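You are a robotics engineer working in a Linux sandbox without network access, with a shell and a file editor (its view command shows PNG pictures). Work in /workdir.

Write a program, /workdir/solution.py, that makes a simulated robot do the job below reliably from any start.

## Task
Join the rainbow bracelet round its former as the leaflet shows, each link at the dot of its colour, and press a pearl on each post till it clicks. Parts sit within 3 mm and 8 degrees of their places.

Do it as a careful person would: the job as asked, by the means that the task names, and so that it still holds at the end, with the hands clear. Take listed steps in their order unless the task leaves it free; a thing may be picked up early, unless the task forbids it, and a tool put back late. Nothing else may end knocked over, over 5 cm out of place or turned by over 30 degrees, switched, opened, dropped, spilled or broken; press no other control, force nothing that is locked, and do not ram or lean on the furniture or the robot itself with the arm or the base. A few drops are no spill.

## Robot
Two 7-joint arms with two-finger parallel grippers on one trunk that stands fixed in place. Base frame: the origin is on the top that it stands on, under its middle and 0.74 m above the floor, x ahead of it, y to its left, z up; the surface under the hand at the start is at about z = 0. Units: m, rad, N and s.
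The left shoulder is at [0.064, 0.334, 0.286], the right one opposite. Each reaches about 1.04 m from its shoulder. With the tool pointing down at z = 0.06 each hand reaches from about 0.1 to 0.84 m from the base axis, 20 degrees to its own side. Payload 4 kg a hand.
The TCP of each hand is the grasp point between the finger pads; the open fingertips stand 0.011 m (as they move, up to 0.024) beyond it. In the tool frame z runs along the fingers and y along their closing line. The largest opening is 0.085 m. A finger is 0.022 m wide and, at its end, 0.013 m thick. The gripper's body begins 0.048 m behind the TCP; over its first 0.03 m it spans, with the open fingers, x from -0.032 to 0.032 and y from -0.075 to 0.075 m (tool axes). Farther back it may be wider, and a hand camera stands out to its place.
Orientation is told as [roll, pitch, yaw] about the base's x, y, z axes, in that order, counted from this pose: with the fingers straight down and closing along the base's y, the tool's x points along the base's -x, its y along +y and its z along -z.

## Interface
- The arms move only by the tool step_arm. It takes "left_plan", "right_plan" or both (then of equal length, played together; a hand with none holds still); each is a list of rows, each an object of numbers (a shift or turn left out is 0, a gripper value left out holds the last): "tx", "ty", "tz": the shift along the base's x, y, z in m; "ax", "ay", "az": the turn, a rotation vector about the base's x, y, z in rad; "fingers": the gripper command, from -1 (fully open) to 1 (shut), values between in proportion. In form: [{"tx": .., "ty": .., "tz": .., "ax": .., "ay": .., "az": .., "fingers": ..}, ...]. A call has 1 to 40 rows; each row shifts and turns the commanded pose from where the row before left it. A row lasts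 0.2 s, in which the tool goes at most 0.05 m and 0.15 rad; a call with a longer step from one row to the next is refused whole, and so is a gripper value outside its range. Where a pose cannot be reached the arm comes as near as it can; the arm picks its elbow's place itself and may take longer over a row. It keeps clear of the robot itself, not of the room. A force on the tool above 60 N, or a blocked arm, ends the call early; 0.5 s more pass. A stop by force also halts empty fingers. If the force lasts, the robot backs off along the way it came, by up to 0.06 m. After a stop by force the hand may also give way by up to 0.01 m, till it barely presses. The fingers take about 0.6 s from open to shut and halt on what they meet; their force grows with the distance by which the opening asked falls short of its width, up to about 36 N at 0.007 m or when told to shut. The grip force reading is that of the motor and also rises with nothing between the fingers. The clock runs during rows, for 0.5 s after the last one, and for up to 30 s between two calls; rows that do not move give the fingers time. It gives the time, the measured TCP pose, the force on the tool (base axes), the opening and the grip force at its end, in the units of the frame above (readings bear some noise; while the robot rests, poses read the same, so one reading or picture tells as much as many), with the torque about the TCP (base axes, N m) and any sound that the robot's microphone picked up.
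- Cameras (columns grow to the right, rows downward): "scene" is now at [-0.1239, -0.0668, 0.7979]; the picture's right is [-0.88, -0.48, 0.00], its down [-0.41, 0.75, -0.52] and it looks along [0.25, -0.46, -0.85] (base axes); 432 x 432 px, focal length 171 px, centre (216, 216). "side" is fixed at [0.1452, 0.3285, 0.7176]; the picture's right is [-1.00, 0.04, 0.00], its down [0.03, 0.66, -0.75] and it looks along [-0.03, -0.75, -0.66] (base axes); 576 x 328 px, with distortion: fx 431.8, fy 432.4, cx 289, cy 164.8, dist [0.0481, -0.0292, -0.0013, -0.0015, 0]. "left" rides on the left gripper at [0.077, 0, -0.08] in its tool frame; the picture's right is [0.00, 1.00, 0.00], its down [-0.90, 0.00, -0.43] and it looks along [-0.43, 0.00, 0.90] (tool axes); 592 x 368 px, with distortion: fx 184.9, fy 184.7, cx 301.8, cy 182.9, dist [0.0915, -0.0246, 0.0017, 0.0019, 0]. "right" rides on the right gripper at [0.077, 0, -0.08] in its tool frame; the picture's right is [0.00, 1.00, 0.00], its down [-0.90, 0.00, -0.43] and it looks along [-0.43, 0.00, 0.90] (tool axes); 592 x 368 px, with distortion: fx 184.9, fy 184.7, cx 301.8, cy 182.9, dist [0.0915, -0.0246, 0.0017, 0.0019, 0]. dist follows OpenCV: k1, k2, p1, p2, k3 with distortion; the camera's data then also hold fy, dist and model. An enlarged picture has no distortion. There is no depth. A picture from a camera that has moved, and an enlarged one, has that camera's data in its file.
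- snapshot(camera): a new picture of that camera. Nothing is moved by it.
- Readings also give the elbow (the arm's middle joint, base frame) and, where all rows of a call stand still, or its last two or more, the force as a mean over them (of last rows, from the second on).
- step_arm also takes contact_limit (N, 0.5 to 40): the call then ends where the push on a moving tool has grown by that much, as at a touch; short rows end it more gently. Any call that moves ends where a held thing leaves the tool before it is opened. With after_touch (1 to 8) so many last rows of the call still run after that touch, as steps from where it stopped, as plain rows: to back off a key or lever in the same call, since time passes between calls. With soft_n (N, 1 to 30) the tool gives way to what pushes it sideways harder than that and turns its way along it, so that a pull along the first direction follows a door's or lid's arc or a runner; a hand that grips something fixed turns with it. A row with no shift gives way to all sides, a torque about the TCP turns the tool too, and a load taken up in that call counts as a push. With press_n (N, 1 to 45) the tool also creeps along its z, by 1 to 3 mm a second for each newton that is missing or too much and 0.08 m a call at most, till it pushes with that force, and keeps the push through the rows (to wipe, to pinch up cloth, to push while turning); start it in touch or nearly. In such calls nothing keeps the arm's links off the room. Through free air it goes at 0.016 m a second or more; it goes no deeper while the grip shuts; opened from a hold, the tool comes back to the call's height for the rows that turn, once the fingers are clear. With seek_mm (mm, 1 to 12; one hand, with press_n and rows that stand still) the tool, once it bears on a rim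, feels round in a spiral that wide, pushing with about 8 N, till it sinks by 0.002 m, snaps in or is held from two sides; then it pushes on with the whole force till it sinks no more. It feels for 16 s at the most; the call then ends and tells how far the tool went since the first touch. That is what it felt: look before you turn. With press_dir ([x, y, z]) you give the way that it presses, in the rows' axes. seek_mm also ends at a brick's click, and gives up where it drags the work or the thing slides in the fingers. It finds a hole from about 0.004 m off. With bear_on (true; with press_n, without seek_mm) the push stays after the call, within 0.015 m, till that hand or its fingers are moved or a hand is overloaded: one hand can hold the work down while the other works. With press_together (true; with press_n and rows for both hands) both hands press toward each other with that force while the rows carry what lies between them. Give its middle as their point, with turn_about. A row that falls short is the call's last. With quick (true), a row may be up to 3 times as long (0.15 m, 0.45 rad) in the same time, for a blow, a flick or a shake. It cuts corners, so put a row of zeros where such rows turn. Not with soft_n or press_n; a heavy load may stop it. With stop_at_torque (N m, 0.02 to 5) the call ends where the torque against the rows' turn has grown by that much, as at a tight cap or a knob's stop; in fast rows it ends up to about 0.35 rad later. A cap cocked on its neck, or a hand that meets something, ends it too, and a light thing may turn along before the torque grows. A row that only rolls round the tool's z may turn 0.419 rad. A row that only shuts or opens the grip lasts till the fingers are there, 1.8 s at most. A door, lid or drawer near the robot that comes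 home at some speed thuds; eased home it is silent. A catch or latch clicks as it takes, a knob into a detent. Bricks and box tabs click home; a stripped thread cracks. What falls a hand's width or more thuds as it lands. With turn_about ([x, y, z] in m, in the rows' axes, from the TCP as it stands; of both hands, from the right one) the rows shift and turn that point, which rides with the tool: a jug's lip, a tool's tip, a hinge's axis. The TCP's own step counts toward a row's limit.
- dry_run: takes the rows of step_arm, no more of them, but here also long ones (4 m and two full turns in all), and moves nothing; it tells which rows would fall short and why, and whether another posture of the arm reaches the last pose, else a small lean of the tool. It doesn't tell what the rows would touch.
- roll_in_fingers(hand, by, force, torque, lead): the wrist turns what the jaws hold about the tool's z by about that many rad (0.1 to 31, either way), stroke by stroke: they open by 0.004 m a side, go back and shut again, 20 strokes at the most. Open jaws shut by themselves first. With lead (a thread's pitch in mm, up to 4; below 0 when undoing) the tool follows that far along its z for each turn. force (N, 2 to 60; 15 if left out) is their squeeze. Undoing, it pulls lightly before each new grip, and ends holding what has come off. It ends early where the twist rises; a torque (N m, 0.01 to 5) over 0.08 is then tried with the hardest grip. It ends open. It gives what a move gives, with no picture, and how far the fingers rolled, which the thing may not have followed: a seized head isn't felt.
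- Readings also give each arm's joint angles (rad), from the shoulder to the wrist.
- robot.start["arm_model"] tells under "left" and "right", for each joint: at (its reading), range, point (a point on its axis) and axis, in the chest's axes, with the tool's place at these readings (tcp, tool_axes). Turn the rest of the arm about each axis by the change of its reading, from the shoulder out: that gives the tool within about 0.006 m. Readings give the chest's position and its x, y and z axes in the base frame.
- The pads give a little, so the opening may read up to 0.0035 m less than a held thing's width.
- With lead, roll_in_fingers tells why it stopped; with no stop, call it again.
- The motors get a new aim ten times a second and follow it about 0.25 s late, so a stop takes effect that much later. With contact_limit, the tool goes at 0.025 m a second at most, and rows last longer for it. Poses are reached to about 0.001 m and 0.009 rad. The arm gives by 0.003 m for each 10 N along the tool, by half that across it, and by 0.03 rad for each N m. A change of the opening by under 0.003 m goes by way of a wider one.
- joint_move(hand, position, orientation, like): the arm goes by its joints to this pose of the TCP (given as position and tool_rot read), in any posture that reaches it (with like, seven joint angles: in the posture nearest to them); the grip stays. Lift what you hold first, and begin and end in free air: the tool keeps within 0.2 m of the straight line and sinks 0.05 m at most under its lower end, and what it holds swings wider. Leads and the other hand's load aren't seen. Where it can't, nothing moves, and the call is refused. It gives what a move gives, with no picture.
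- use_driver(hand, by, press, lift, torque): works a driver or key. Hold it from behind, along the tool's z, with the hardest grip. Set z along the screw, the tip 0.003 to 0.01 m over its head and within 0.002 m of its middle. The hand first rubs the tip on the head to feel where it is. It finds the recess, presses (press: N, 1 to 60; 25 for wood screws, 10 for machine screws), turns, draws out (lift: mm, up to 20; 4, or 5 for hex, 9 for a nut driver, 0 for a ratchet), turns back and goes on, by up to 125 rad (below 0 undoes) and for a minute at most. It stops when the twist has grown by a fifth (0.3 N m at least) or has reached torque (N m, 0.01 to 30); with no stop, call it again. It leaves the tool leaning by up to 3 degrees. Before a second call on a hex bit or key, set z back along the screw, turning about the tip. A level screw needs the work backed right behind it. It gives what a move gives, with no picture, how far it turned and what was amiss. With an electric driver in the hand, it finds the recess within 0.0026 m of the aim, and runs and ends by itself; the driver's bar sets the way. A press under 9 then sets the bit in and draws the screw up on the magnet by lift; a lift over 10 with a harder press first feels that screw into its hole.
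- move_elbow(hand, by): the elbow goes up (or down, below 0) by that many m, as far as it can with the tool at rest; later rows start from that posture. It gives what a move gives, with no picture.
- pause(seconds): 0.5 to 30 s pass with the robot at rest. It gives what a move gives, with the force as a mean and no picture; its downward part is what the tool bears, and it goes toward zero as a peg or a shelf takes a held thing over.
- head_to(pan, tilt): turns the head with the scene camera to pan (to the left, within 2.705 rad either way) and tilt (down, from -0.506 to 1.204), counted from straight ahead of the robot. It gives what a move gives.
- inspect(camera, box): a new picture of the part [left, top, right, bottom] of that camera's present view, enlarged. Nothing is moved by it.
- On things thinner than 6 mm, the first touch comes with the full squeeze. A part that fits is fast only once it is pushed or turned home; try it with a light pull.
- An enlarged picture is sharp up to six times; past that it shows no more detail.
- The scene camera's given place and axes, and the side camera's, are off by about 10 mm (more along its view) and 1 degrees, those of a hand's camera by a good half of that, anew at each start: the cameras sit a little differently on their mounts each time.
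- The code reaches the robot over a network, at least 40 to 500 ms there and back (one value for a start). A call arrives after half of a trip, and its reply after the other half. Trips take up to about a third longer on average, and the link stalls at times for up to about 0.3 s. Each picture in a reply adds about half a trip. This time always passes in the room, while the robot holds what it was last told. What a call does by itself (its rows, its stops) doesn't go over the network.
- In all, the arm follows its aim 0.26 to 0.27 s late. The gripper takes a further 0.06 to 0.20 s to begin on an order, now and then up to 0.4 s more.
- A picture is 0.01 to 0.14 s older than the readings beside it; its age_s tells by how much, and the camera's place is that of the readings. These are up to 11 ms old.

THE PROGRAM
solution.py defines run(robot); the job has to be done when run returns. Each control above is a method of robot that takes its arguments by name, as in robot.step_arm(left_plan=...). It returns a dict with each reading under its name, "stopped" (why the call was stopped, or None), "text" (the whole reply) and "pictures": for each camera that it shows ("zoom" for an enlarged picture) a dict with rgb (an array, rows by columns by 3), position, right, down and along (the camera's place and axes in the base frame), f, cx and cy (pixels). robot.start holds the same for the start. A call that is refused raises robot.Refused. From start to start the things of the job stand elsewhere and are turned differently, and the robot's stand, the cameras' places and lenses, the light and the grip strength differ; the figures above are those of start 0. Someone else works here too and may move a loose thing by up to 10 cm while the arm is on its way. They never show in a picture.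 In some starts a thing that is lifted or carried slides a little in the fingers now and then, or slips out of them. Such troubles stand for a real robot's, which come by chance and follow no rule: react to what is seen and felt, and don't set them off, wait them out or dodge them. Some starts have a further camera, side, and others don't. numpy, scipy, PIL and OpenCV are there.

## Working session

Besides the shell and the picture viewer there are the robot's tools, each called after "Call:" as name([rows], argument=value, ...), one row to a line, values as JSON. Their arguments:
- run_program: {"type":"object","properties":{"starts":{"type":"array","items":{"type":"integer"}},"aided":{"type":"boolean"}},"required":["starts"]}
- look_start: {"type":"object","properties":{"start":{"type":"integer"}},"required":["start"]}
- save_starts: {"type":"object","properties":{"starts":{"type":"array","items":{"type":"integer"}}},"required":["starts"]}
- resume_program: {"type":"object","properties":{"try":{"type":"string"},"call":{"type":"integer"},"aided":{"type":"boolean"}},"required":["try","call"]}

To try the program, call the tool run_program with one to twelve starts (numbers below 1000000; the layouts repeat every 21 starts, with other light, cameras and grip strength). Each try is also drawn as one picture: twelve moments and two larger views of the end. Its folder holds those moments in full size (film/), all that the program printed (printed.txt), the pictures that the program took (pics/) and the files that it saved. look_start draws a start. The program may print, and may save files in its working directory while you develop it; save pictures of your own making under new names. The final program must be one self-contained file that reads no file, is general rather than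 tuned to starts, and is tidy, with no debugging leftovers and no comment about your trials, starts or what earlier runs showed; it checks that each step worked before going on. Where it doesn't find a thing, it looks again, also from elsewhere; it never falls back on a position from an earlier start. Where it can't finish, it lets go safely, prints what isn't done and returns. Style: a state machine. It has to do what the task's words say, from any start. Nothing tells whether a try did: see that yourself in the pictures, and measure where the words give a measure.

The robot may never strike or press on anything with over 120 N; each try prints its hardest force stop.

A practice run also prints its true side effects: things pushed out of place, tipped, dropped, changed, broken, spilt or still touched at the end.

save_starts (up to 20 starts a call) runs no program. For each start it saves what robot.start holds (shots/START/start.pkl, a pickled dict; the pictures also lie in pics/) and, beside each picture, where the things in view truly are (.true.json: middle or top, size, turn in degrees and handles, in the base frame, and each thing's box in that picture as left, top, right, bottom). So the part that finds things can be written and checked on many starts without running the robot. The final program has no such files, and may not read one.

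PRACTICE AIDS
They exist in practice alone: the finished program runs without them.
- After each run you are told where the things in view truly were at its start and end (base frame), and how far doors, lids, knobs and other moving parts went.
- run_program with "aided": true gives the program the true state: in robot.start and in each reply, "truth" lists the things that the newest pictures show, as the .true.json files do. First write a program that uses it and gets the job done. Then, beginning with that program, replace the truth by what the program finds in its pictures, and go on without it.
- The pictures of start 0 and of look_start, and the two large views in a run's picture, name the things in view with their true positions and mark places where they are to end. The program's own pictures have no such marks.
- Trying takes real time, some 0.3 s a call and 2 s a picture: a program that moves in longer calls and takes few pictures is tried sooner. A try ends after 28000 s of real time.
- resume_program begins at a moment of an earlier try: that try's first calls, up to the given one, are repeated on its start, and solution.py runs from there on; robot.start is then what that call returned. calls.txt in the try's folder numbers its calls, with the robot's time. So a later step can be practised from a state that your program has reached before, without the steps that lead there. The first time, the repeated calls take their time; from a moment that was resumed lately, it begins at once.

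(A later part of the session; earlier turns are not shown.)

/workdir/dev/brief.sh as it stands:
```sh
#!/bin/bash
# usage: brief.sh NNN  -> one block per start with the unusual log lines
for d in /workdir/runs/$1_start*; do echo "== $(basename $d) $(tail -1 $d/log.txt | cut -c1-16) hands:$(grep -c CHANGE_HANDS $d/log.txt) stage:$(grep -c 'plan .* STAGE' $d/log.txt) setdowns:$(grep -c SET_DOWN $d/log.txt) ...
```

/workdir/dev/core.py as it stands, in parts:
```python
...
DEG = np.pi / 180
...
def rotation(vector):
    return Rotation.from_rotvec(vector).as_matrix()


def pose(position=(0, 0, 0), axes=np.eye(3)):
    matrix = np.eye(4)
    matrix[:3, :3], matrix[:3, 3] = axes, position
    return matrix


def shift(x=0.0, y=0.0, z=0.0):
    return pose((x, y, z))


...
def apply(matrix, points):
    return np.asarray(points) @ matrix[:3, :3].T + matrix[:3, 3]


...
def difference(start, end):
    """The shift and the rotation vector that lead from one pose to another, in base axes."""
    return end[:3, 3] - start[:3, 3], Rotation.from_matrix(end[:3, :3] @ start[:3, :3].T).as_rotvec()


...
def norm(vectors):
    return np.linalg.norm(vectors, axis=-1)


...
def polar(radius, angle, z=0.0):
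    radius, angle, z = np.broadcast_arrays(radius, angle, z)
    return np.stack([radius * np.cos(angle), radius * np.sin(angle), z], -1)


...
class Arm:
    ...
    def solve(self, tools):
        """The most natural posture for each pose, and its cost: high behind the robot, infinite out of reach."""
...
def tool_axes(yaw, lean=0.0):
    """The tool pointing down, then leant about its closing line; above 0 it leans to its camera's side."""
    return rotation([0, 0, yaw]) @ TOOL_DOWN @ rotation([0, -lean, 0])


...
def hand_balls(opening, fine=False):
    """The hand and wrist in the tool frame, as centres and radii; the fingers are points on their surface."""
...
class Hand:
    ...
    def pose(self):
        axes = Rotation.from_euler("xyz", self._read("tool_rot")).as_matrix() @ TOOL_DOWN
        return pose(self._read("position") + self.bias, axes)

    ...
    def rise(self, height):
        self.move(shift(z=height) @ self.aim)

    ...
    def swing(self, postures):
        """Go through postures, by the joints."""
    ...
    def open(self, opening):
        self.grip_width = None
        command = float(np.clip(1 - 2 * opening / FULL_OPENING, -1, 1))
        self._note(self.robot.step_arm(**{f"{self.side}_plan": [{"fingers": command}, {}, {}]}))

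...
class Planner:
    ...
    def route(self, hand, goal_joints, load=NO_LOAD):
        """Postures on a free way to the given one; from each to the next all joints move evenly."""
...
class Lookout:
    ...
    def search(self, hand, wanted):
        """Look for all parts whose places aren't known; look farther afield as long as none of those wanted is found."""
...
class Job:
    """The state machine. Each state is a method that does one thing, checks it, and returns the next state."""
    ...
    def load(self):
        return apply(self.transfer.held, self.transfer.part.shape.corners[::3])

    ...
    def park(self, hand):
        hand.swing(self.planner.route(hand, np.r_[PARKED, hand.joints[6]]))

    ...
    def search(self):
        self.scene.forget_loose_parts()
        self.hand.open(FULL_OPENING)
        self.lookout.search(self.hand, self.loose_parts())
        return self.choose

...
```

Call:
run_program(starts=[33,41,54,62,25,26,28,31,34,35,37,39], aided=true)

```text
start 33: the program ran to its end; ended at 605 s after 343 calls; force stops 0; side effects: none; picture: runs/021_start33/film.png
truly, at the start (base frame, m): bracelet link middle [0.222, -0.489, 0.011], turned 50.0 degrees; bracelet link middle [0.116, -0.152, 0.015], turned 72.0 degrees; bracelet link middle [0.11, -0.214, 0.011], turned -135.0 degrees; bracelet link middle [0.101, -0.43, 0.015], turned 83.0 degrees; bracelet link middle [0.327, -0.564, 0.011], turned 64.0 degrees; pearl cap middle [0.246, -0.218, 0.011], turned -58.0 degrees; pearl cap middle [0.272, -0.26, 0.011], turned -58.0 degrees; pearl cap middle [0.299, -0.303, 0.011], turned -58.0 degrees; pearl cap middle [0.325, -0.345, 0.011], turned -58.0 degrees; pearl cap middle [0.352, -0.387, 0.011],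 turned -58.0 degrees; pearl cap middle [0.379, -0.43, 0.011], turned -58.0 degrees; rainbow bracelet leaflet middle [0.392, -0.081, 0.133], turned -40.0 degrees; felt pearl pad middle [0.312, -0.324, 0.003], turned -58.0 degrees; sealed paste pot middle [0.813, -0.389, 0.042], turned -45.0 degrees; masking tape roll middle [0.757, -0.304, 0.012], turned -45.0 degrees; starter link middle [0.179, -0.316, 0.027], turned 45.0 degrees
truly, at the end (base frame, m): bracelet link middle [0.222, -0.489, 0.011], turned 50.0 degrees; bracelet link middle [0.116, -0.152, 0.015], turned 72.0 degrees; bracelet link middle [0.11, -0.214, 0.011], turned -135.0 degrees; bracelet link middle [0.136, -0.479, 0.015], turned 165.0 degrees; bracelet link middle [0.327, -0.564, 0.011], turned 64.0 degrees; pearl cap middle [0.246, -0.218, 0.011], turned -58.0 degrees; pearl cap middle [0.272, -0.26, 0.011], turned -58.0 degrees; pearl cap middle [0.299, -0.303, 0.011], turned -58.0 degrees; pearl cap middle [0.325, -0.345, 0.011], turned -58.0 degrees; pearl cap middle [0.352, -0.387, 0.011], turned -58.0 degrees; pearl cap middle [0.379, -0.43, 0.011], turned -58.0 degrees; starter link middle [0.179, -0.316, 0.027], turned 45.0 degrees; felt pearl pad middle [0.312, -0.324, 0.003], turned -58.0 degrees; rainbow bracelet leaflet middle [0.392, -0.081, 0.133], turned -40.0 degrees
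carry: the arm fell short
carry: the arm fell short
carry: the arm fell short
carry: the arm fell short
carry: the arm fell short
Not done: blue link, yellow link, orange link, green link, purple link, pearl 5, pearl 6, pearl 4, pearl 1, pearl 2, pearl 3

start 41: the program ran to its end; ended at 599 s after 335 calls; force stops 0; side effects: none; picture: runs/021_start41/film.png
truly, at the start (base frame, m): bracelet link middle [0.206, -0.489, 0.011], turned 32.0 degrees; bracelet link middle [0.132, -0.195, 0.015], turned 56.0 degrees; bracelet link middle [-0.005, -0.222, 0.011], turned -115.0 degrees; bracelet link middle [0.304, -0.384, 0.015], turned 95.0 degrees; bracelet link middle [0.424, -0.474, 0.011], turned 45.0 degrees; pearl cap middle [0.204, -0.162, 0.011], turned -43.0 degrees; pearl cap middle [0.241, -0.196, 0.011], turned -43.0 degrees; pearl cap middle [0.277, -0.23, 0.011], turned -43.0 degrees; pearl cap middle [0.313, -0.265, 0.011], turned -43.0 degrees; pearl cap middle [0.35, -0.299, 0.011], turned -43.0 degrees; pearl cap middle [0.386, -0.333, 0.011], turned -43.0 degrees; rainbow bracelet leaflet middle [0.451, -0.151, 0.133], turned -53.0 degrees; felt pearl pad middle [0.295, -0.248, 0.003], turned -43.0 degrees
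truly, at the end (base frame, m): bracelet link middle [0.206, -0.489, 0.011], turned 32.0 degrees; bracelet link middle [0.132, -0.195, 0.015], turned 56.0 degrees; bracelet link middle [-0.005, -0.222, 0.011], turned -115.0 degrees; bracelet link middle [0.136, -0.479, 0.015], turned 165.0 degrees; bracelet link middle [0.424, -0.474, 0.011], turned 45.0 degrees; pearl cap middle [0.204, -0.162, 0.011], turned -43.0 degrees; pearl cap middle [0.241, -0.196, 0.011], turned -43.0 degrees; pearl cap middle [0.277, -0.23, 0.011], turned -43.0 degrees; pearl cap middle [0.313, -0.265, 0.011], turned -43.0 degrees; pearl cap middle [0.35, -0.299, 0.011], turned -43.0 degrees; pearl cap middle [0.386, -0.333, 0.011], turned -43.0 degrees; starter link middle [0.179, -0.316, 0.027], turned 45.0 degrees; felt pearl pad middle [0.295, -0.248, 0.003], turned -43.0 degrees; rainbow bracelet leaflet middle [0.451, -0.151, 0.133], turned -53.0 degrees
carry: the arm fell short
carry: the arm fell short
carry: the arm fell short
carry: the arm fell short
carry: the arm fell short
Not done: blue link, yellow link, orange link, green link, purple link, pearl 5, pearl 6, pearl 4, pearl 1, pearl 2, pearl 3

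start 54: the program ran to its end; ended at 575 s after 323 calls; force stops 0; side effects: none; picture: runs/021_start54/film.png
truly, at the start (base frame, m): bracelet link middle [0.223, -0.488, 0.011], turned 50.0 degrees; bracelet link middle [0.116, -0.151, 0.015], turned 72.0 degrees; bracelet link middle [0.11, -0.214, 0.011], turned -135.0 degrees; bracelet link middle [0.101, -0.43, 0.015], turned 83.0 degrees; bracelet link middle [0.327, -0.564, 0.011], turned 64.0 degrees; pearl cap middle [0.246, -0.218, 0.011], turned -58.0 degrees; pearl cap middle [0.272, -0.26, 0.011], turned -58.0 degrees; pearl cap middle [0.299, -0.303, 0.011], turned -58.0 degrees; pearl cap middle [0.326, -0.345, 0.011], turned -58.0 degrees; pearl cap middle [0.352, -0.387, 0.011], turned -58.0 degrees; pearl cap middle [0.379, -0.43, 0.011], turned -58.0 degrees; rainbow bracelet leaflet middle [0.392, -0.08, 0.133], turned -40.0 degrees; felt pearl pad middle [0.312, -0.324, 0.003], turned -58.0 degrees
truly, at the end (base frame, m): bracelet link middle [0.223, -0.488, 0.011], turned 50.0 degrees; bracelet link middle [0.116, -0.151, 0.015], turned 72.0 degrees; bracelet link middle [0.11, -0.214, 0.011], turned -135.0 degrees; bracelet link middle [0.157, -0.458, 0.015], turned 165.0 degrees; bracelet link middle [0.327, -0.564, 0.011], turned 64.0 degrees; pearl cap middle [0.246, -0.218, 0.011], turned -58.0 degrees; pearl cap middle [0.272, -0.26, 0.011], turned -58.0 degrees; pearl cap middle [0.299, -0.303, 0.011], turned -58.0 degrees; pearl cap middle [0.326, -0.345, 0.011], turned -58.0 degrees; pearl cap middle [0.352, -0.387, 0.011], turned -58.0 degrees; pearl cap middle [0.379, -0.43, 0.011], turned -58.0 degrees; starter link middle [0.179, -0.316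, 0.027], turned 45.0 degrees; felt pearl pad middle [0.312, -0.324, 0.003], turned -58.0 degrees; rainbow bracelet leaflet middle [0.392, -0.08, 0.133], turned -40.0 degrees
carry: the arm fell short
carry: the arm fell short
carry: the arm fell short
carry: the arm fell short
carry: the arm fell short
Not done: blue link, yellow link, orange link, green link, purple link, pearl 5, pearl 6, pearl 4, pearl 1, pearl 2, pearl 3

start 62: the program ran to its end; ended at 630 s after 337 calls; force stops 0; side effects: none; picture: runs/021_start62/film.png
truly, at the start (base frame, m): bracelet link middle [0.206, -0.489, 0.011], turned 32.0 degrees; bracelet link middle [0.132, -0.195, 0.015], turned 55.0 degrees; bracelet link middle [-0.005, -0.222, 0.011], turned -115.0 degrees; bracelet link middle [0.304, -0.385, 0.015], turned 95.0 degrees; bracelet link middle [0.424, -0.474, 0.011], turned 45.0 degrees; pearl cap middle [0.204, -0.162, 0.011], turned -43.0 degrees; pearl cap middle [0.24, -0.196, 0.011], turned -43.0 degrees; pearl cap middle [0.277, -0.231, 0.011], turned -43.0 degrees; pearl cap middle [0.313, -0.265, 0.011], turned -43.0 degrees; pearl cap middle [0.349, -0.299, 0.011], turned -43.0 degrees; pearl cap middle [0.386, -0.334, 0.011], turned -43.0 degrees; rainbow bracelet leaflet middle [0.45, -0.151, 0.133], turned -53.0 degrees
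truly, at the end (base frame, m): bracelet link middle [0.206, -0.489, 0.011], turned 32.0 degrees; bracelet link middle [0.132, -0.195, 0.015], turned 55.0 degrees; bracelet link middle [-0.005, -0.222, 0.011], turned -115.0 degrees; bracelet link middle [0.255, -0.4, 0.015], turned 165.0 degrees; bracelet link middle [0.424, -0.474, 0.011], turned 45.0 degrees; pearl cap middle [0.204, -0.162, 0.011], turned -43.0 degrees; pearl cap middle [0.24, -0.196, 0.011], turned -43.0 degrees; pearl cap middle [0.277, -0.231, 0.011], turned -43.0 degrees; pearl cap middle [0.313, -0.265, 0.011], turned -43.0 degrees; pearl cap middle [0.349, -0.299, 0.011], turned -43.0 degrees; pearl cap middle [0.386, -0.334, 0.011], turned -43.0 degrees; starter link middle [0.179, -0.316, 0.027], turned 45.0 degrees; felt pearl pad middle [0.295, -0.248, 0.003], turned -43.0 degrees; rainbow bracelet leaflet middle [0.45, -0.151, 0.133], turned -53.0 degrees
carry: the arm fell short
carry: the arm fell short
carry: the arm fell short
carry: the arm fell short
carry: the arm fell short
Not done: blue link, yellow link, orange link, green link, purple link, pearl 5, pearl 6, pearl 4, pearl 1, pearl 2, pearl 3

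start 25: the program ran to its end; ended at 839 s after 407 calls; force stops 0; side effects: none; picture: runs/021_start25/film.png
truly, at the start (base frame, m): bracelet link middle [0.186, -0.41, 0.011], turned 17.0 degrees; bracelet link middle [0.1, -0.077, 0.015], turned 50.0 degrees; bracelet link middle [0.038, -0.086, 0.011], turned -148.0 degrees; bracelet link middle [0.237, -0.349, 0.015], turned 85.0 degrees; bracelet link middle [0.273, -0.482, 0.011], turned 57.0 degrees; pearl cap middle [0.201, -0.157, 0.011], turned -49.0 degrees; pearl cap middle [0.233, -0.195, 0.011], turned -49.0 degrees; pearl cap middle [0.266, -0.232, 0.011], turned -49.0 degrees; pearl cap middle [0.299, -0.27, 0.011], turned -49.0 degrees; pearl cap middle [0.331, -0.308, 0.011], turned -49.0 degrees; pearl cap middle [0.364, -0.346, 0.011], turned -49.0 degrees; rainbow bracelet leaflet middle [0.328, 0.002, 0.133], turned -51.0 degrees; felt pearl pad middle [0.282, -0.251, 0.003], turned -49.0 degrees
truly, at the end (base frame, m): bracelet link middle [0.188, -0.277, 0.023], turned -15.0 degrees; bracelet link middle [0.165, -0.301, 0.027], turned -76.0 degrees; bracelet link middle [0.132, -0.293, 0.023], turned -135.0 degrees; bracelet link middle [0.123, -0.26, 0.027], turned 165.0 degrees; bracelet link middle [0.147, -0.237, 0.023], turned 105.0 degrees; pearl cap middle [0.13, -0.244, 0.039], turned -5.0 degrees; pearl cap middle [0.121, -0.278, 0.039], turned 26.0 degrees; pearl cap middle [0.147, -0.303, 0.039], turned -34.0 degrees; pearl cap middle [0.181, -0.294, 0.039], turned -65.0 degrees; pearl cap middle [0.165, -0.234, 0.039], turned -124.0 degrees; pearl cap middle [0.191, -0.26, 0.039], turned -35.0 degrees; starter link middle [0.18, -0.245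, 0.027], turned 45.0 degrees; felt pearl pad middle [0.282, -0.251, 0.003], turned -49.0 degrees; rainbow bracelet leaflet middle [0.328, 0.002, 0.133], turned -51.0 degrees
set_down: the arm fell short
carry: the arm fell short
The bracelet is finished.

start 26: the program ran to its end; ended at 656 s after 307 calls; force stops 0; side effects: none; picture: runs/021_start26/film.png
truly, at the start (base frame, m): bracelet link middle [0.159, -0.392, 0.011], turned 13.0 degrees; bracelet link middle [0.015, -0.136, 0.015], turned 51.0 degrees; bracelet link middle [0.02, -0.219, 0.011], turned -134.0 degrees; bracelet link middle [0.334, -0.333, 0.015], turned 73.0 degrees; bracelet link middle [0.306, -0.415, 0.011], turned 87.0 degrees; pearl cap middle [0.204, -0.115, 0.011], turned -39.0 degrees; pearl cap middle [0.243, -0.147, 0.011], turned -39.0 degrees; pearl cap middle [0.282, -0.178, 0.011], turned -39.0 degrees; pearl cap middle [0.321, -0.21, 0.011], turned -39.0 degrees; pearl cap middle [0.359, -0.241, 0.011], turned -39.0 degrees; pearl cap middle [0.398, -0.273, 0.011], turned -39.0 degrees; rainbow bracelet leaflet middle [0.324, 0.041, 0.133], turned -41.0 degrees; felt pearl pad middle [0.301, -0.194, 0.003], turned -39.0 degrees; starter link middle [0.179, -0.245, 0.027], turned 45.0 degrees
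truly, at the end (base frame, m): bracelet link middle [0.188, -0.278, 0.023], turned -14.0 degrees; bracelet link middle [0.165, -0.301, 0.027], turned -76.0 degrees; bracelet link middle [0.132, -0.292, 0.023], turned -134.0 degrees; bracelet link middle [0.123, -0.26, 0.027], turned 164.0 degrees; bracelet link middle [0.147, -0.236, 0.023], turned 105.0 degrees; pearl cap middle [0.131, -0.243, 0.039], turned 35.0 degrees; pearl cap middle [0.121, -0.278, 0.039], turned 15.0 degrees; pearl cap middle [0.147, -0.303, 0.039], turned 4.0 degrees; pearl cap middle [0.181, -0.294, 0.039], turned 4.0 degrees; pearl cap middle [0.165, -0.234, 0.039], turned 3.0 degrees; pearl cap middle [0.19, -0.26, 0.039], turned 6.0 degrees; starter link middle [0.18, -0.245, 0.027], turned 44.0 degrees; felt pearl pad middle [0.301, -0.194, 0.003], turned -39.0 degrees; rainbow bracelet leaflet middle [0.324, 0.041, 0.133], turned -41.0 degrees
The bracelet is finished.

start 28: the program ran to its end; ended at 677 s after 327 calls; force stops 0; side effects: none; picture: runs/021_start28/film.png
truly, at the start (base frame, m): bracelet link middle [0.185, -0.427, 0.011], turned 55.0 degrees; bracelet link middle [0.085, -0.111, 0.015], turned 73.0 degrees; bracelet link middle [0.033, -0.195, 0.011], turned -141.0 degrees; bracelet link middle [0.253, -0.339, 0.015], turned 79.0 degrees; bracelet link middle [0.316, -0.373, 0.011], turned 65.0 degrees; pearl cap middle [0.216, -0.143, 0.011], turned -46.0 degrees; pearl cap middle [0.25, -0.179, 0.011], turned -46.0 degrees; pearl cap middle [0.285, -0.215, 0.011], turned -46.0 degrees; pearl cap middle [0.32, -0.251, 0.011], turned -46.0 degrees; pearl cap middle [0.355, -0.287, 0.011], turned -46.0 degrees; pearl cap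 middle [0.389, -0.323, 0.011], turned -46.0 degrees; rainbow bracelet leaflet middle [0.38, -0.023, 0.133], turned -44.0 degrees; masking tape roll middle [0.757, -0.233, 0.012], turned -45.0 degrees; felt pearl pad middle [0.303, -0.233, 0.003], turned -46.0 degrees; starter link middle [0.179, -0.245, 0.027], turned 45.0 degrees; sealed paste pot middle [0.813, -0.318, 0.042], turned -45.0 degrees
truly, at the end (base frame, m): bracelet link middle [0.188, -0.278, 0.023], turned -15.0 degrees; bracelet link middle [0.164, -0.301, 0.027], turned -75.0 degrees; bracelet link middle [0.132, -0.293, 0.023], turned -135.0 degrees; bracelet link middle [0.123, -0.26, 0.027], turned 166.0 degrees; bracelet link middle [0.147, -0.236, 0.023], turned 104.0 degrees; pearl cap middle [0.13, -0.243, 0.039], turned 0.0 degrees; pearl cap middle [0.121, -0.278, 0.039], turned 29.0 degrees; pearl cap middle [0.146, -0.304, 0.039], turned -61.0 degrees; pearl cap middle [0.181, -0.294, 0.039], turned -61.0 degrees; pearl cap middle [0.165, -0.234, 0.039], turned -91.0 degrees; pearl cap middle [0.19, -0.259, 0.039], turned -60.0 degrees; starter link middle [0.179, -0.245, 0.027], turned 45.0 degrees; felt pearl pad middle [0.303, -0.233, 0.003], turned -46.0 degrees; rainbow bracelet leaflet middle [0.38, -0.023, 0.133], turned -44.0 degrees
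The bracelet is finished.

start 31: the program ran to its end; ended at 1015 s after 496 calls; force stops 0; side effects: none; picture: runs/021_start31/film.png
truly, at the start (base frame, m): bracelet link middle [0.27, -0.371, 0.011], turned 48.0 degrees; bracelet link middle [0.064, -0.085, 0.015], turned 62.0 degrees; bracelet link middle [0.011, -0.218, 0.011], turned -148.0 degrees; bracelet link middle [0.286, -0.297, 0.015], turned 75.0 degrees; bracelet link middle [0.211, -0.502, 0.011], turned 63.0 degrees; pearl cap middle [0.145, -0.062, 0.011], turned -46.0 degrees; pearl cap middle [0.18, -0.098, 0.011], turned -46.0 degrees; pearl cap middle [0.215, -0.134, 0.011], turned -46.0 degrees; pearl cap middle [0.249, -0.17, 0.011], turned -46.0 degrees; pearl cap middle [0.284, -0.206, 0.011], turned -46.0 degrees; pearl cap middle [0.319, -0.242, 0.011], turned -46.0 degrees; rainbow bracelet leaflet middle [0.369, 0.001, 0.133], turned -60.0 degrees; starter link middle [0.179, -0.245, 0.027], turned 45.0 degrees
truly, at the end (base frame, m): bracelet link middle [0.188, -0.277, 0.023], turned -14.0 degrees; bracelet link middle [0.164, -0.301, 0.027], turned -76.0 degrees; bracelet link middle [0.132, -0.293, 0.023], turned -135.0 degrees; bracelet link middle [0.123, -0.26, 0.027], turned 165.0 degrees; bracelet link middle [0.147, -0.237, 0.023], turned 104.0 degrees; pearl cap middle [0.165, -0.234, 0.039], turned -61.0 degrees; pearl cap middle [0.13, -0.243, 0.039], turned -62.0 degrees; pearl cap middle [0.121, -0.278, 0.039], turned 28.0 degrees; pearl cap middle [0.177, -0.177, 0.006], turned -34.0 degrees; pearl cap middle [0.146, -0.303, 0.039], turned -33.0 degrees; pearl cap middle [0.181, -0.294, 0.039], turned -65.0 degrees; starter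 link middle [0.179, -0.245, 0.027], turned 45.0 degrees; felt pearl pad middle [0.232, -0.152, 0.003], turned -46.0 degrees; rainbow bracelet leaflet middle [0.369, 0.001, 0.133], turned -60.0 degrees
carry: the part has slipped from its grip
carry: the part has slipped from its grip
release: the arm fell short
Not done: pearl 2

start 34: the program ran to its end; ended at 875 s after 447 calls; force stops 0; side effects: none; picture: runs/021_start34/film.png
truly, at the start (base frame, m): bracelet link middle [0.177, -0.437, 0.011], turned 47.0 degrees; bracelet link middle [0.054, -0.183, 0.015], turned 34.0 degrees; bracelet link middle [0.03, -0.106, 0.011], turned -102.0 degrees; bracelet link middle [0.314, -0.344, 0.015], turned 103.0 degrees; bracelet link middle [0.383, -0.454, 0.011], turned 76.0 degrees; pearl cap middle [0.082, -0.064, 0.011], turned -37.0 degrees; pearl cap middle [0.122, -0.094, 0.011], turned -37.0 degrees; pearl cap middle [0.162, -0.124, 0.011], turned -37.0 degrees; pearl cap middle [0.202, -0.154, 0.011], turned -37.0 degrees; pearl cap middle [0.242, -0.184, 0.011], turned -37.0 degrees; pearl cap middle [0.282, -0.214, 0.011], turned -37.0 degrees; rainbow bracelet leaflet middle [0.406, -0.028, 0.133], turned -48.0 degrees
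truly, at the end (base frame, m): bracelet link middle [0.188, -0.277, 0.023], turned -15.0 degrees; bracelet link middle [0.164, -0.301, 0.027], turned -75.0 degrees; bracelet link middle [0.132, -0.292, 0.023], turned -134.0 degrees; bracelet link middle [0.123, -0.26, 0.027], turned 165.0 degrees; bracelet link middle [0.147, -0.236, 0.023], turned 106.0 degrees; pearl cap middle [0.19, -0.259, 0.039], turned 39.0 degrees; pearl cap middle [0.165, -0.234, 0.039], turned -21.0 degrees; pearl cap middle [0.13, -0.243, 0.039], turned -80.0 degrees; pearl cap middle [0.121, -0.278, 0.039], turned 38.0 degrees; pearl cap middle [0.146, -0.303, 0.039], turned -22.0 degrees; pearl cap middle [0.181, -0.294, 0.039], turned 9.0 degrees; starter link middle [0.179, -0.245, 0.027], turned 45.0 degrees; felt pearl pad middle [0.182, -0.139, 0.003], turned -37.0 degrees; rainbow bracelet leaflet middle [0.406, -0.028, 0.133], turned -48.0 degrees
carry: the arm fell short
carry: the arm fell short
The bracelet is finished.

start 35: the program ran to its end; ended at 828 s after 403 calls; force stops 0; side effects: none; picture: runs/021_start35/film.png
truly, at the start (base frame, m): bracelet link middle [0.276, -0.33, 0.011], turned 20.0 degrees; bracelet link middle [0.061, -0.095, 0.015], turned 66.0 degrees; bracelet link middle [0.004, -0.123, 0.011], turned -147.0 degrees; bracelet link middle [0.147, -0.387, 0.015], turned 101.0 degrees; bracelet link middle [0.312, -0.481, 0.011], turned 64.0 degrees; pearl cap middle [0.175, -0.036, 0.011], turned -53.0 degrees; pearl cap middle [0.205, -0.076, 0.011], turned -53.0 degrees; pearl cap middle [0.234, -0.116, 0.011], turned -53.0 degrees; pearl cap middle [0.264, -0.156, 0.011], turned -53.0 degrees; pearl cap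 middle [0.294, -0.196, 0.011], turned -53.0 degrees; pearl cap middle [0.324, -0.237, 0.011], turned -53.0 degrees; rainbow bracelet leaflet middle [0.336, 0.038, 0.133], turned -48.0 degrees; felt pearl pad middle [0.249, -0.136, 0.003], turned -53.0 degrees; starter link middle [0.179, -0.245, 0.027], turned 45.0 degrees
truly, at the end (base frame, m): bracelet link middle [0.188, -0.278, 0.023], turned -14.0 degrees; bracelet link middle [0.165, -0.301, 0.027], turned -75.0 degrees; bracelet link middle [0.132, -0.293, 0.023], turned -135.0 degrees; bracelet link middle [0.123, -0.26, 0.027], turned 165.0 degrees; bracelet link middle [0.147, -0.236, 0.023], turned 105.0 degrees; pearl cap middle [0.19, -0.26, 0.039], turned -70.0 degrees; pearl cap middle [0.165, -0.234, 0.039], turned -69.0 degrees; pearl cap middle [0.13, -0.243, 0.039], turned 22.0 degrees; pearl cap middle [0.121, -0.278, 0.039], turned 22.0 degrees; pearl cap middle [0.147, -0.304, 0.039], turned -39.0 degrees; pearl cap middle [0.181, -0.294, 0.039], turned -68.0 degrees; starter link middle [0.179, -0.245, 0.027], turned 45.0 degrees; felt pearl pad middle [0.249, -0.136, 0.003], turned -53.0 degrees; rainbow bracelet leaflet middle [0.336, 0.038, 0.133], turned -48.0 degrees
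carry: the arm fell short
carry: the arm fell short
release: the arm fell short
recover: the arm fell short
inspect_closely: stopped (left hand): the arm was blocked (hand on the robot's body); the commanded pose is now the measured one
inspect_closely: stopped (left hand): the arm was blocked (arm near the robot's body); the commanded pose is now the measured one
The bracelet is finished.

start 37: the program ran to its end; ended at 813 s after 356 calls; force stops 0; side effects: none; picture: runs/021_start37/film.png
truly, at the start (base frame, m): bracelet link middle [0.245, -0.377, 0.011], turned 32.0 degrees; bracelet link middle [0.072, -0.116, 0.015], turned 64.0 degrees; bracelet link middle [0.004, -0.224, 0.011], turned -159.0 degrees; bracelet link middle [0.352, -0.363, 0.015], turned 87.0 degrees; bracelet link middle [0.323, -0.458, 0.011], turned 25.0 degrees; pearl cap middle [0.162, -0.084, 0.011], turned -49.0 degrees; pearl cap middle [0.195, -0.121, 0.011], turned -49.0 degrees; pearl cap middle [0.227, -0.159, 0.011], turned -49.0 degrees; pearl cap middle [0.26, -0.197, 0.011], turned -49.0 degrees; pearl cap middle [0.293, -0.235, 0.011], turned -49.0 degrees; pearl cap middle [0.325, -0.273, 0.011], turned -49.0 degrees; rainbow bracelet leaflet middle [0.445, -0.148, 0.133], turned -48.0 degrees; felt pearl pad middle [0.244, -0.178, 0.003], turned -49.0 degrees
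truly, at the end (base frame, m): bracelet link middle [0.188, -0.277, 0.023], turned -15.0 degrees; bracelet link middle [0.165, -0.301, 0.027], turned -74.0 degrees; bracelet link middle [0.132, -0.292, 0.023], turned -135.0 degrees; bracelet link middle [0.123, -0.26, 0.027], turned 165.0 degrees; bracelet link middle [0.147, -0.236, 0.023], turned 105.0 degrees; pearl cap middle [0.165, -0.234, 0.039], turned -124.0 degrees; pearl cap middle [0.13, -0.243, 0.039], turned 13.0 degrees; pearl cap middle [0.121, -0.278, 0.039], turned -120.0 degrees; pearl cap middle [0.147, -0.304, 0.039], turned -3.0 degrees; pearl cap middle [0.181, -0.294, 0.039], turned 27.0 degrees; pearl cap middle [0.19, -0.259, 0.039], turned 7.0 degrees; starter link middle [0.179, -0.245, 0.027], turned 45.0 degrees; felt pearl pad middle [0.244, -0.178, 0.003], turned -49.0 degrees; rainbow bracelet leaflet middle [0.445, -0.148, 0.133], turned -48.0 degrees
pick: the fingers did not close on the green part as planned
The bracelet is finished.

start 39: the program ran to its end; ended at 769 s after 353 calls; force stops 0; side effects: none; picture: runs/021_start39/film.png
truly, at the start (base frame, m): bracelet link middle [0.143, -0.385, 0.011], turned 21.0 degrees; bracelet link middle [0.079, -0.162, 0.015], turned 33.0 degrees; bracelet link middle [-0.003, -0.251, 0.011], turned -115.0 degrees; bracelet link middle [0.293, -0.375, 0.015], turned 90.0 degrees; bracelet link middle [0.313, -0.473, 0.011], turned 25.0 degrees; pearl cap middle [0.218, -0.154, 0.011], turned -47.0 degrees; pearl cap middle [0.252, -0.19, 0.011], turned -47.0 degrees; pearl cap middle [0.286, -0.227, 0.011], turned -47.0 degrees; pearl cap middle [0.32, -0.264, 0.011], turned -47.0 degrees;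 pearl cap middle [0.354, -0.301, 0.011], turned -47.0 degrees; pearl cap middle [0.387, -0.338, 0.011], turned -47.0 degrees; rainbow bracelet leaflet middle [0.324, 0.005, 0.133], turned -40.0 degrees
truly, at the end (base frame, m): bracelet link middle [0.188, -0.278, 0.023], turned -15.0 degrees; bracelet link middle [0.165, -0.301, 0.027], turned -76.0 degrees; bracelet link middle [0.132, -0.292, 0.023], turned -135.0 degrees; bracelet link middle [0.123, -0.26, 0.027], turned 165.0 degrees; bracelet link middle [0.147, -0.236, 0.023], turned 104.0 degrees; pearl cap middle [0.13, -0.243, 0.039], turned 26.0 degrees; pearl cap middle [0.121, -0.278, 0.039], turned 27.0 degrees; pearl cap middle [0.147, -0.303, 0.039], turned -4.0 degrees; pearl cap middle [0.182, -0.294, 0.039], turned -3.0 degrees; pearl cap middle [0.165, -0.234, 0.039], turned -33.0 degrees; pearl cap middle [0.191, -0.26, 0.039], turned -3.0 degrees; starter link middle [0.18, -0.245, 0.027], turned 44.0 degrees; felt pearl pad middle [0.303, -0.246, 0.003], turned -47.0 degrees; rainbow bracelet leaflet middle [0.324, 0.005, 0.133], turned -40.0 degrees
The bracelet is finished.
```

```bash
cd /workdir
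for s in 33 41 25 34 35; do echo == $s; grep -A2 REFUSED runs/021_start$s/log.txt | grep -v -E "REFUSED|^--" | cut -c12-620 | head -4; done
```

```text
== 33
     from [-1.934, 0.97, -0.518, 2.066, 0.147, 1.237, 2.684] to [-0.6, 0.954, -0.522, 2.186, 0.235, 1.168, 2.686] open 0.0407 (97.4 -445.1 92.3 | -179.9 -60.2 82.1) (138.0 -335.0 92.7 | 180.0 -59.8 164.7)
     dry 15 right hand would fall short: row 8, 9, 10, 11, 12, 13, 14, 15 (row 8: the arm would meet the robot's body; short by 0.007 m and 0.105 rad; no clear posture reaches the last pose from here)
      from [-0.62, 0.766, 0.014, 1.998, -0.175, 1.241, -0.033] to [-0.249, 0.711, -0.038, 2.304, -0.023, 1.0, -0.036] open 0.041 (231.7 -393.2 97.0 | -177.4 49.8 -44.5) (137.4 -334.8 94.8 | 180.0 50.1 -15.3)
      dry 6 right hand would fall short: row 6 (row 6: the arm would meet the robot's body; short by 0.01 m and 0.052 rad; no clear posture reaches the last pose from here; it does with the tool turned by [-0.332, -0.297, 0.279] rad about the base axes)
== 41
     from [-0.84, 0.775, 0.017, 2.016, -0.524, 1.18, -0.206] to [-0.246, 0.706, -0.041, 2.317, -0.019, 0.988, -0.038] open 0.041 (305.2 -395.2 93.9 | -179.7 50.3 -84.6) (134.0 -334.2 94.8 | 180.0 49.9 -14.8)
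     dry 13 right hand would fall short: row 13 (row 13: the arm would meet the robot's body; short by 0.013 m and 0.087 rad; no clear posture reaches the last pose from here)
      from [-0.532, 0.731, -0.023, 2.173, 0.152, 1.108, 0.028] to [-0.246, 0.708, -0.04, 2.316, -0.02, 0.99, -0.037] open 0.0408 (146.5 -422.7 94.2 | -179.9 49.9 -20.0) (134.1 -334.2 94.8 | 180.0 50.0 -14.8)
      dry 3 right hand would fall short: row 3 (row 3: the arm would meet the robot's body; short by 0.019 m and 0.017 rad; no clear posture reaches the last pose from here)
== 25
      from [1.553, 0.695, -0.079, 1.62, 0.461, 0.836, 1.405] to [1.343, 0.72, -0.148, 1.718, 0.701, 0.247, 2.374] open 0.0408 (128.7 -188.0 101.5 | -179.8 16.6 169.1) (162.1 -292.7 97.0 | 180.0 29.7 105.3)
      dry 12 left hand would fall short: row 10, 11, 12 (row 10: the arm would meet the robot's body; short by 0.003 m and 0.035 rad; no clear posture reaches the last pose from here; it does with the tool turned by [-0.052, 0.227, -0.122] rad about the base axes)
== 34
     from [0.103, 0.798, -0.555, 2.335, -0.045, 0.876, 2.637] to [-1.272, 0.788, -0.523, 2.441, -0.094, 0.765, 2.667] open 0.0409 (85.9 -210.6 96.3 | 179.1 -50.2 -172.3) (166.6 -307.2 94.8 | 180.0 -50.2 105.2)
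     dry 15 right hand would fall short: row 5, 6, 7, 8, 9, 10, 11, 12, 13, 14, 15 (row 5: the arm would meet the robot's body; short by 0.008 m and 0.087 rad; no clear posture reaches the last pose from here; it does with the tool turned by [-0.052, 0.157, 0.209] rad about the base axes)
      from [-0.042, 1.028, -0.616, 2.438, -0.206, 0.635, 2.609] to [-0.898, 0.962, -0.499, 2.288, 0.065, 0.982, 2.669] open 0.0143 (39.8 -167.9 87.9 | 179.2 -59.8 168.9) (137.6 -299.3 89.1 | 180.0 -60.3 135.7)
      dry 6 right hand would fall short: row 4, 5, 6 (row 4: the arm would meet the robot's body; short by 0.026 m and 0.087 rad; no clear posture reaches the last pose from here)
== 35
     from [1.332, 0.663, 0.005, 1.738, -0.351, 0.386, 1.166] to [1.484, 0.638, 0.029, 2.033, -0.265, -0.407, 0.134] open 0.0409 (161.3 -246.1 99.4 | -168.1 -19.4 -127.7) (162.1 -290.3 144.8 | 180.0 -50.0 -75.0)
     dry 10 every row is in reach
     from [1.14, 0.703, -0.468, 2.025, -0.677, -0.562, 0.709] to [1.477, 0.76, 0.019, 2.046, -0.212, -0.541, 0.074] open 0.0409 (162.6 -290.1 144.6 | -179.8 -50.3 -75.1) (162.1 -290.3 94.8 | 180.0 -50.0 -75.0)
     dry 2 left hand would fall short: row 1, 2 (row 1: the arm would meet the robot's body; short by 0.008 m and 0.0 rad; another posture of the arm reaches the last pose)
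```

```bash
cd /workdir && cp solution.py dev/solution_trace.py && cat > solution.py <<'E'
import sys,re,pickle; sys.path.insert(0,'/workdir/dev')
from core import *
def rows_of(S): return [dict(zip(('tx','ty','tz','ax','ay','az'),np.concatenate(difference(a,b)).tolist())) for a,b in zip(S,S[1:])]
def run(robot):
    job=Job(robot); L,R=job.hands; sc,pl=job.scene,job.planner; out=[]
    for h in (L,R):
        if h.pose[2,3]<0.34: h.rise(0.34-h.pose[2,3])
    lf=[x for x in robot.start['truth'] if 'leaflet' in x['name']][0]; sc.leaflet=pose([*lf['centre'][:2],0],rotation([0,0,(lf['yaw']+90)*DEG]))@shift(x=-0.0965)
    foot=R.arm.foot
    def probe(h,az,lean,flip,z,tag,twist=0):
        # the tool points at the foot from azimuth az
        ax=tool_axes(az+twist+(np.pi if not flip else 0),lean if not flip else -lean)
        if (ax[:,2]@polar(1.0,az))>1e-6: ax=tool_axes(az+twist+(0 if not flip else np.pi),lean if not flip else -lean)
        P=lambda d: pose(foot+polar(d,az,z),ax)
        S=[h.aim,P(0.17),P(0.135)]+[P(0.135-0.0025*k) for k in range(1,39)]
        t=robot.dry_run(**{h.side+'_plan':rows_of(S)})['text']
        m=re.search(r'fall short: row (\d+)',t); k=int(m.group(1)) if m else 41
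        out.append(dict(side=h.side,az=az,lean=lean,flip=flip,z=z,opening=h.opening,k=k,ok=S[k-1],bad=S[min(k,40)],joints=h.joints,text=t[:400],twist=twist))
        return P
    def goto(h,az,lean,flip):
        ax=tool_axes(az+(np.pi if not flip else 0),lean if not flip else -lean)
        if (ax[:,2]@polar(1.0,az))>1e-6: ax=tool_axes(az+(0 if not flip else np.pi),lean if not flip else -lean)
        q,c=h.arm.solve(pose(foot+polar(0.17,az,0.13),ax)[None]); h.swing(pl.route(h,q[0]))
    for h,o in ((R,L),(L,R)):
        job.park(o)
        for flip in (0,1):
            goto(h,0 if h is R else 40*DEG,45*DEG,flip)
            for op in (0.014,0.041,0.056):
                h.open(op)
                for az,lean,z in itertools.product((0,-40,40) if h is R else (20,55),(30,50,60) if h is R else (15,30,50),(0.03,0.05,0.07,0.095,0.13)):
                    if op!=0.041 and (az not in (0,20) or z in (0.05,0.07)): continue
                    probe(h,az*DEG,lean*DEG,flip,z,'')
                pickle.dump(out,open('ko.pkl','wb'))
E
```

```text
(no output)
```

Call:
run_program(starts=[33], aided=true)

```text
start 33: the program ran to its end; ended at 138 s after 256 calls; force stops 0; side effects: none; picture: runs/022_start33/film.png
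truly, at the start (base frame, m): bracelet link middle [0.222, -0.489, 0.011], turned 50.0 degrees; bracelet link middle [0.116, -0.152, 0.015], turned 72.0 degrees; bracelet link middle [0.11, -0.214, 0.011], turned -135.0 degrees; bracelet link middle [0.101, -0.43, 0.015], turned 83.0 degrees; bracelet link middle [0.327, -0.564, 0.011], turned 64.0 degrees; pearl cap middle [0.246, -0.218, 0.011], turned -58.0 degrees; pearl cap middle [0.272, -0.26, 0.011], turned -58.0 degrees; pearl cap middle [0.299, -0.303, 0.011], turned -58.0 degrees; pearl cap middle [0.325, -0.345, 0.011], turned -58.0 degrees; pearl cap middle [0.352, -0.387, 0.011], turned -58.0 degrees; pearl cap middle [0.379, -0.43, 0.011], turned -58.0 degrees; rainbow bracelet leaflet middle [0.392, -0.081, 0.133], turned -40.0 degrees; felt pearl pad middle [0.312, -0.324, 0.003], turned -58.0 degrees; sealed paste pot middle [0.813, -0.389, 0.042], turned -45.0 degrees; masking tape roll middle [0.757, -0.304, 0.012], turned -45.0 degrees; starter link middle [0.179, -0.316, 0.027], turned 45.0 degrees
truly, at the end (base frame, m): bracelet link middle [0.222, -0.489, 0.011], turned 50.0 degrees; bracelet link middle [0.116, -0.152, 0.015], turned 72.0 degrees; bracelet link middle [0.11, -0.214, 0.011], turned -135.0 degrees; bracelet link middle [0.101, -0.43, 0.015], turned 83.0 degrees; bracelet link middle [0.327, -0.564, 0.011], turned 64.0 degrees; pearl cap middle [0.246, -0.218, 0.011], turned -58.0 degrees; pearl cap middle [0.272, -0.26, 0.011], turned -58.0 degrees; pearl cap middle [0.299, -0.303, 0.011], turned -58.0 degrees; pearl cap middle [0.325, -0.345, 0.011], turned -58.0 degrees; pearl cap middle [0.352, -0.387, 0.011], turned -58.0 degrees; pearl cap middle [0.379, -0.43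, 0.011], turned -58.0 degrees; starter link middle [0.179, -0.316, 0.027], turned 45.0 degrees; felt pearl pad middle [0.312, -0.324, 0.003], turned -58.0 degrees; rainbow bracelet leaflet middle [0.392, -0.081, 0.133], turned -40.0 degrees
```

```bash
cd /workdir && cp solution.py dev/ko2.py && cp dev/solution_trace.py solution.py && cd dev && cat > t8.py <<'E'
from core import *
import pickle,re,collections
O=pickle.load(open('/workdir/runs/022_start33/ko.pkl','rb')); foot=np.array([0.064,-0.334,0])
T=collections.OrderedDict()
for o in O:
    c,r=hand_balls(round(o['opening'],4),True); P=apply(o['ok'],c); g=norm(P[:,:2]-foot[:2])-r; fg=g[r==0].min(); bg=g[r>0].min()
    why=re.search(r'\(row \d+: ([^;]*)',o['text']); why=why.group(1) if why else ''
    T.setdefault((o['side'][0],o['flip'],round(o['opening']*1e3),round(o['az']/DEG),round(o['lean']/DEG)),[]).append(f"z{o['z']*1e3:.0f}: {norm((o['ok'][:3,3]-foot)[:2])*1e3:.0f}/f{fg*1e3:.0f}/b{bg*1e3:.0f}{'' if 'body' in why else '*'}")
for k,v in T.items(): print(*k,' '.join(v))
print(collections.Counter(re.search(r'\(row \d+: ([^;]*)',o['text']).group(1) for o in O if '(row' in o['text']))
E
python3 t8.py
```

```text
r 0 14 0 30 z30: 74/f52/b71* z95: 76/f54/b74 z130: 76/f54/b74
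r 0 14 0 50 z30: 66/f40/b70 z95: 36/f10/b41* z130: 36/f10/b41*
r 0 14 0 60 z30: 71/f44/b77 z95: 79/f52/b84 z130: 79/f52/b84
r 0 41 0 30 z30: 74/f55/b74* z50: 71/f53/b72* z70: 71/f53/b72* z95: 71/f53/b72 z130: 71/f53/b72
r 0 41 0 50 z30: 64/f42/b73 z50: 74/f52/b82 z70: 74/f52/b82 z95: 36/f20/b48* z130: 36/f20/b48*
r 0 41 0 60 z30: 69/f46/b80 z50: 76/f53/b87 z70: 76/f53/b87 z95: 76/f53/b87 z130: 76/f53/b87
r 0 41 -40 30 z30: 72/f55/b73* z50: 69/f52/b70* z70: 69/f52/b70* z95: 69/f52/b70 z130: 69/f52/b70
r 0 41 -40 50 z30: 62/f42/b73 z50: 72/f51/b82 z70: 72/f51/b82 z95: 72/f51/b82 z130: 72/f51/b82
r 0 41 -40 60 z30: 67/f46/b80 z50: 72/f51/b84 z70: 72/f51/b84 z95: 72/f51/b84 z130: 72/f51/b84
r 0 41 40 30 z30: 77/f58/b78* z50: 75/f56/b76* z70: 72/f53/b73 z95: 72/f53/b73 z130: 72/f53/b73
r 0 41 40 50 z30: 65/f43/b73 z50: 75/f52/b83 z70: 75/f52/b83 z95: 75/f52/b83 z130: 75/f52/b83
r 0 41 40 60 z30: 70/f47/b80 z50: 77/f54/b87 z70: 77/f54/b87 z95: 77/f54/b87 z130: 77/f54/b87
r 0 56 0 30 z30: 74/f59/b74* z95: 66/f52/b67 z130: 66/f52/b67
r 0 56 0 50 z30: 61/f45/b76 z95: 36/f28/b54* z130: 36/f28/b54*
r 0 56 0 60 z30: 66/f49/b83 z95: 69/f52/b85 z130: 69/f52/b85
r 1 13 0 30 z30: 86/f64/b40 z95: 81/f59/b35 z130: 86/f64/b40
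r 1 13 0 50 z30: 66/f40/b62 z95: 36/f10/b32* z130: 36/f10/b32*
r 1 13 0 60 z30: 71/f44/b77 z95: 79/f52/b84 z130: 79/f52/b84
r 1 40 0 30 z30: 86/f67/b40 z50: 86/f67/b40 z70: 86/f67/b40 z95: 81/f62/b35 z130: 86/f67/b40
r 1 40 0 50 z30: 64/f42/b59 z50: 74/f52/b69 z70: 74/f52/b69 z95: 36/f20/b32* z130: 36/f20/b32*
r 1 40 0 60 z30: 69/f46/b80 z50: 76/f53/b87 z70: 76/f53/b87 z95: 76/f53/b87 z130: 76/f53/b87
r 1 40 -40 30 z30: 87/f69/b41 z50: 87/f69/b41 z70: 87/f69/b41 z95: 79/f62/b33 z130: 82/f64/b36
r 1 40 -40 50 z30: 62/f42/b57 z50: 72/f51/b67 z70: 72/f51/b67 z95: 72/f51/b67 z130: 72/f51/b67
r 1 40 -40 60 z30: 67/f46/b80 z50: 72/f51/b84 z70: 72/f51/b84 z95: 72/f51/b84 z130: 72/f51/b84
r 1 40 40 30 z30: 87/f68/b41 z50: 87/f68/b41 z70: 87/f68/b41 z95: 87/f68/b41 z130: 90/f70/b43
r 1 40 40 50 z30: 65/f43/b60 z50: 75/f52/b70 z70: 75/f52/b70 z95: 75/f52/b70 z130: 75/f52/b70
r 1 40 40 60 z30: 70/f47/b80 z50: 77/f54/b87 z70: 77/f54/b87 z95: 77/f54/b87 z130: 77/f54/b87
r 1 56 0 30 z30: 86/f71/b40 z95: 81/f66/b35 z130: 86/f71/b40
r 1 56 0 50 z30: 61/f45/b57 z95: 36/f27/b32* z130: 36/f27/b32*
r 1 56 0 60 z30: 66/f49/b82 z95: 69/f51/b84 z130: 69/f51/b84
l 0 14 20 15 z30: 83/f66/b62 z95: 83/f66/b62 z130: 80/f63/b60*
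l 0 14 20 30 z30: 63/f41/b61 z95: 75/f53/b73 z130: 75/f53/b73
l 0 14 20 50 z30: 68/f42/b71 z95: 78/f52/b81 z130: 78/f52/b81
l 0 41 20 15 z30: 83/f68/b62 z50: 83/f68/b62 z70: 83/f68/b62 z95: 83/f68/b62 z130: 80/f65/b60*
l 0 41 20 30 z30: 60/f42/b61 z50: 70/f51/b71 z70: 70/f51/b71 z95: 70/f51/b71 z130: 70/f51/b71
l 0 41 20 50 z30: 63/f41/b72 z50: 73/f50/b81 z70: 73/f50/b81 z95: 73/f50/b81 z130: 73/f50/b81
l 0 41 55 15 z30: 81/f66/b61 z50: 81/f66/b61 z70: 81/f66/b61 z95: 81/f66/b61 z130: 81/f66/b61*
l 0 41 55 30 z30: 61/f43/b62 z50: 71/f52/b72 z70: 71/f52/b72 z95: 71/f52/b72 z130: 71/f52/b72
l 0 41 55 50 z30: 64/f42/b72 z50: 74/f51/b82 z70: 74/f51/b82 z95: 74/f51/b82 z130: 74/f51/b82
l 0 56 20 15 z30: 83/f71/b62 z95: 83/f71/b62 z130: 80/f68/b60*
l 0 56 20 30 z30: 58/f44/b59 z95: 65/f51/b66 z130: 65/f51/b66
l 0 56 20 50 z30: 60/f44/b74 z95: 68/f51/b81 z130: 68/f51/b81
l 1 13 20 15 z30: 120/f103/b44 z95: 118/f101/b42 z130: 120/f103/b44*
l 1 13 20 30 z30: 85/f63/b39 z95: 85/f63/b39* z130: 85/f63/b39*
l 1 13 20 50 z30: 68/f42/b63 z95: 80/f54/b76 z130: 80/f54/b76
l 1 41 20 15 z30: 120/f105/b44 z50: 120/f105/b44 z70: 120/f105/b44 z95: 118/f102/b42 z130: 120/f105/b44*
l 1 41 20 30 z30: 85/f66/b39 z50: 85/f66/b39 z70: 85/f66/b39 z95: 85/f66/b39* z130: 85/f66/b39*
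l 1 41 20 50 z30: 63/f41/b58 z50: 73/f50/b68 z70: 73/f50/b68 z95: 73/f50/b68 z130: 73/f50/b68
l 1 41 55 15 z30: 121/f105/b45 z50: 121/f105/b45 z70: 121/f105/b45 z95: 119/f103/b43 z130: 119/f103/b43*
l 1 41 55 30 z30: 86/f67/b40 z50: 86/f67/b40 z70: 86/f67/b40 z95: 84/f64/b37* z130: 84/f64/b37*
l 1 41 55 50 z30: 64/f42/b59 z50: 74/f51/b69 z70: 74/f51/b69 z95: 74/f51/b69 z130: 74/f51/b69
l 1 55 20 15 z30: 120/f107/b44 z95: 118/f104/b42 z130: 120/f107/b44*
l 1 55 20 30 z30: 85/f69/b39 z95: 85/f69/b39* z130: 85/f69/b39*
l 1 55 20 50 z30: 60/f44/b56 z95: 68/f50/b63 z130: 68/f50/b63
Counter({"the arm would meet the robot's body": 184, 'the arm would meet the other arm': 16, 'joint 4 at its end (1 is at the shoulder)': 10})
```

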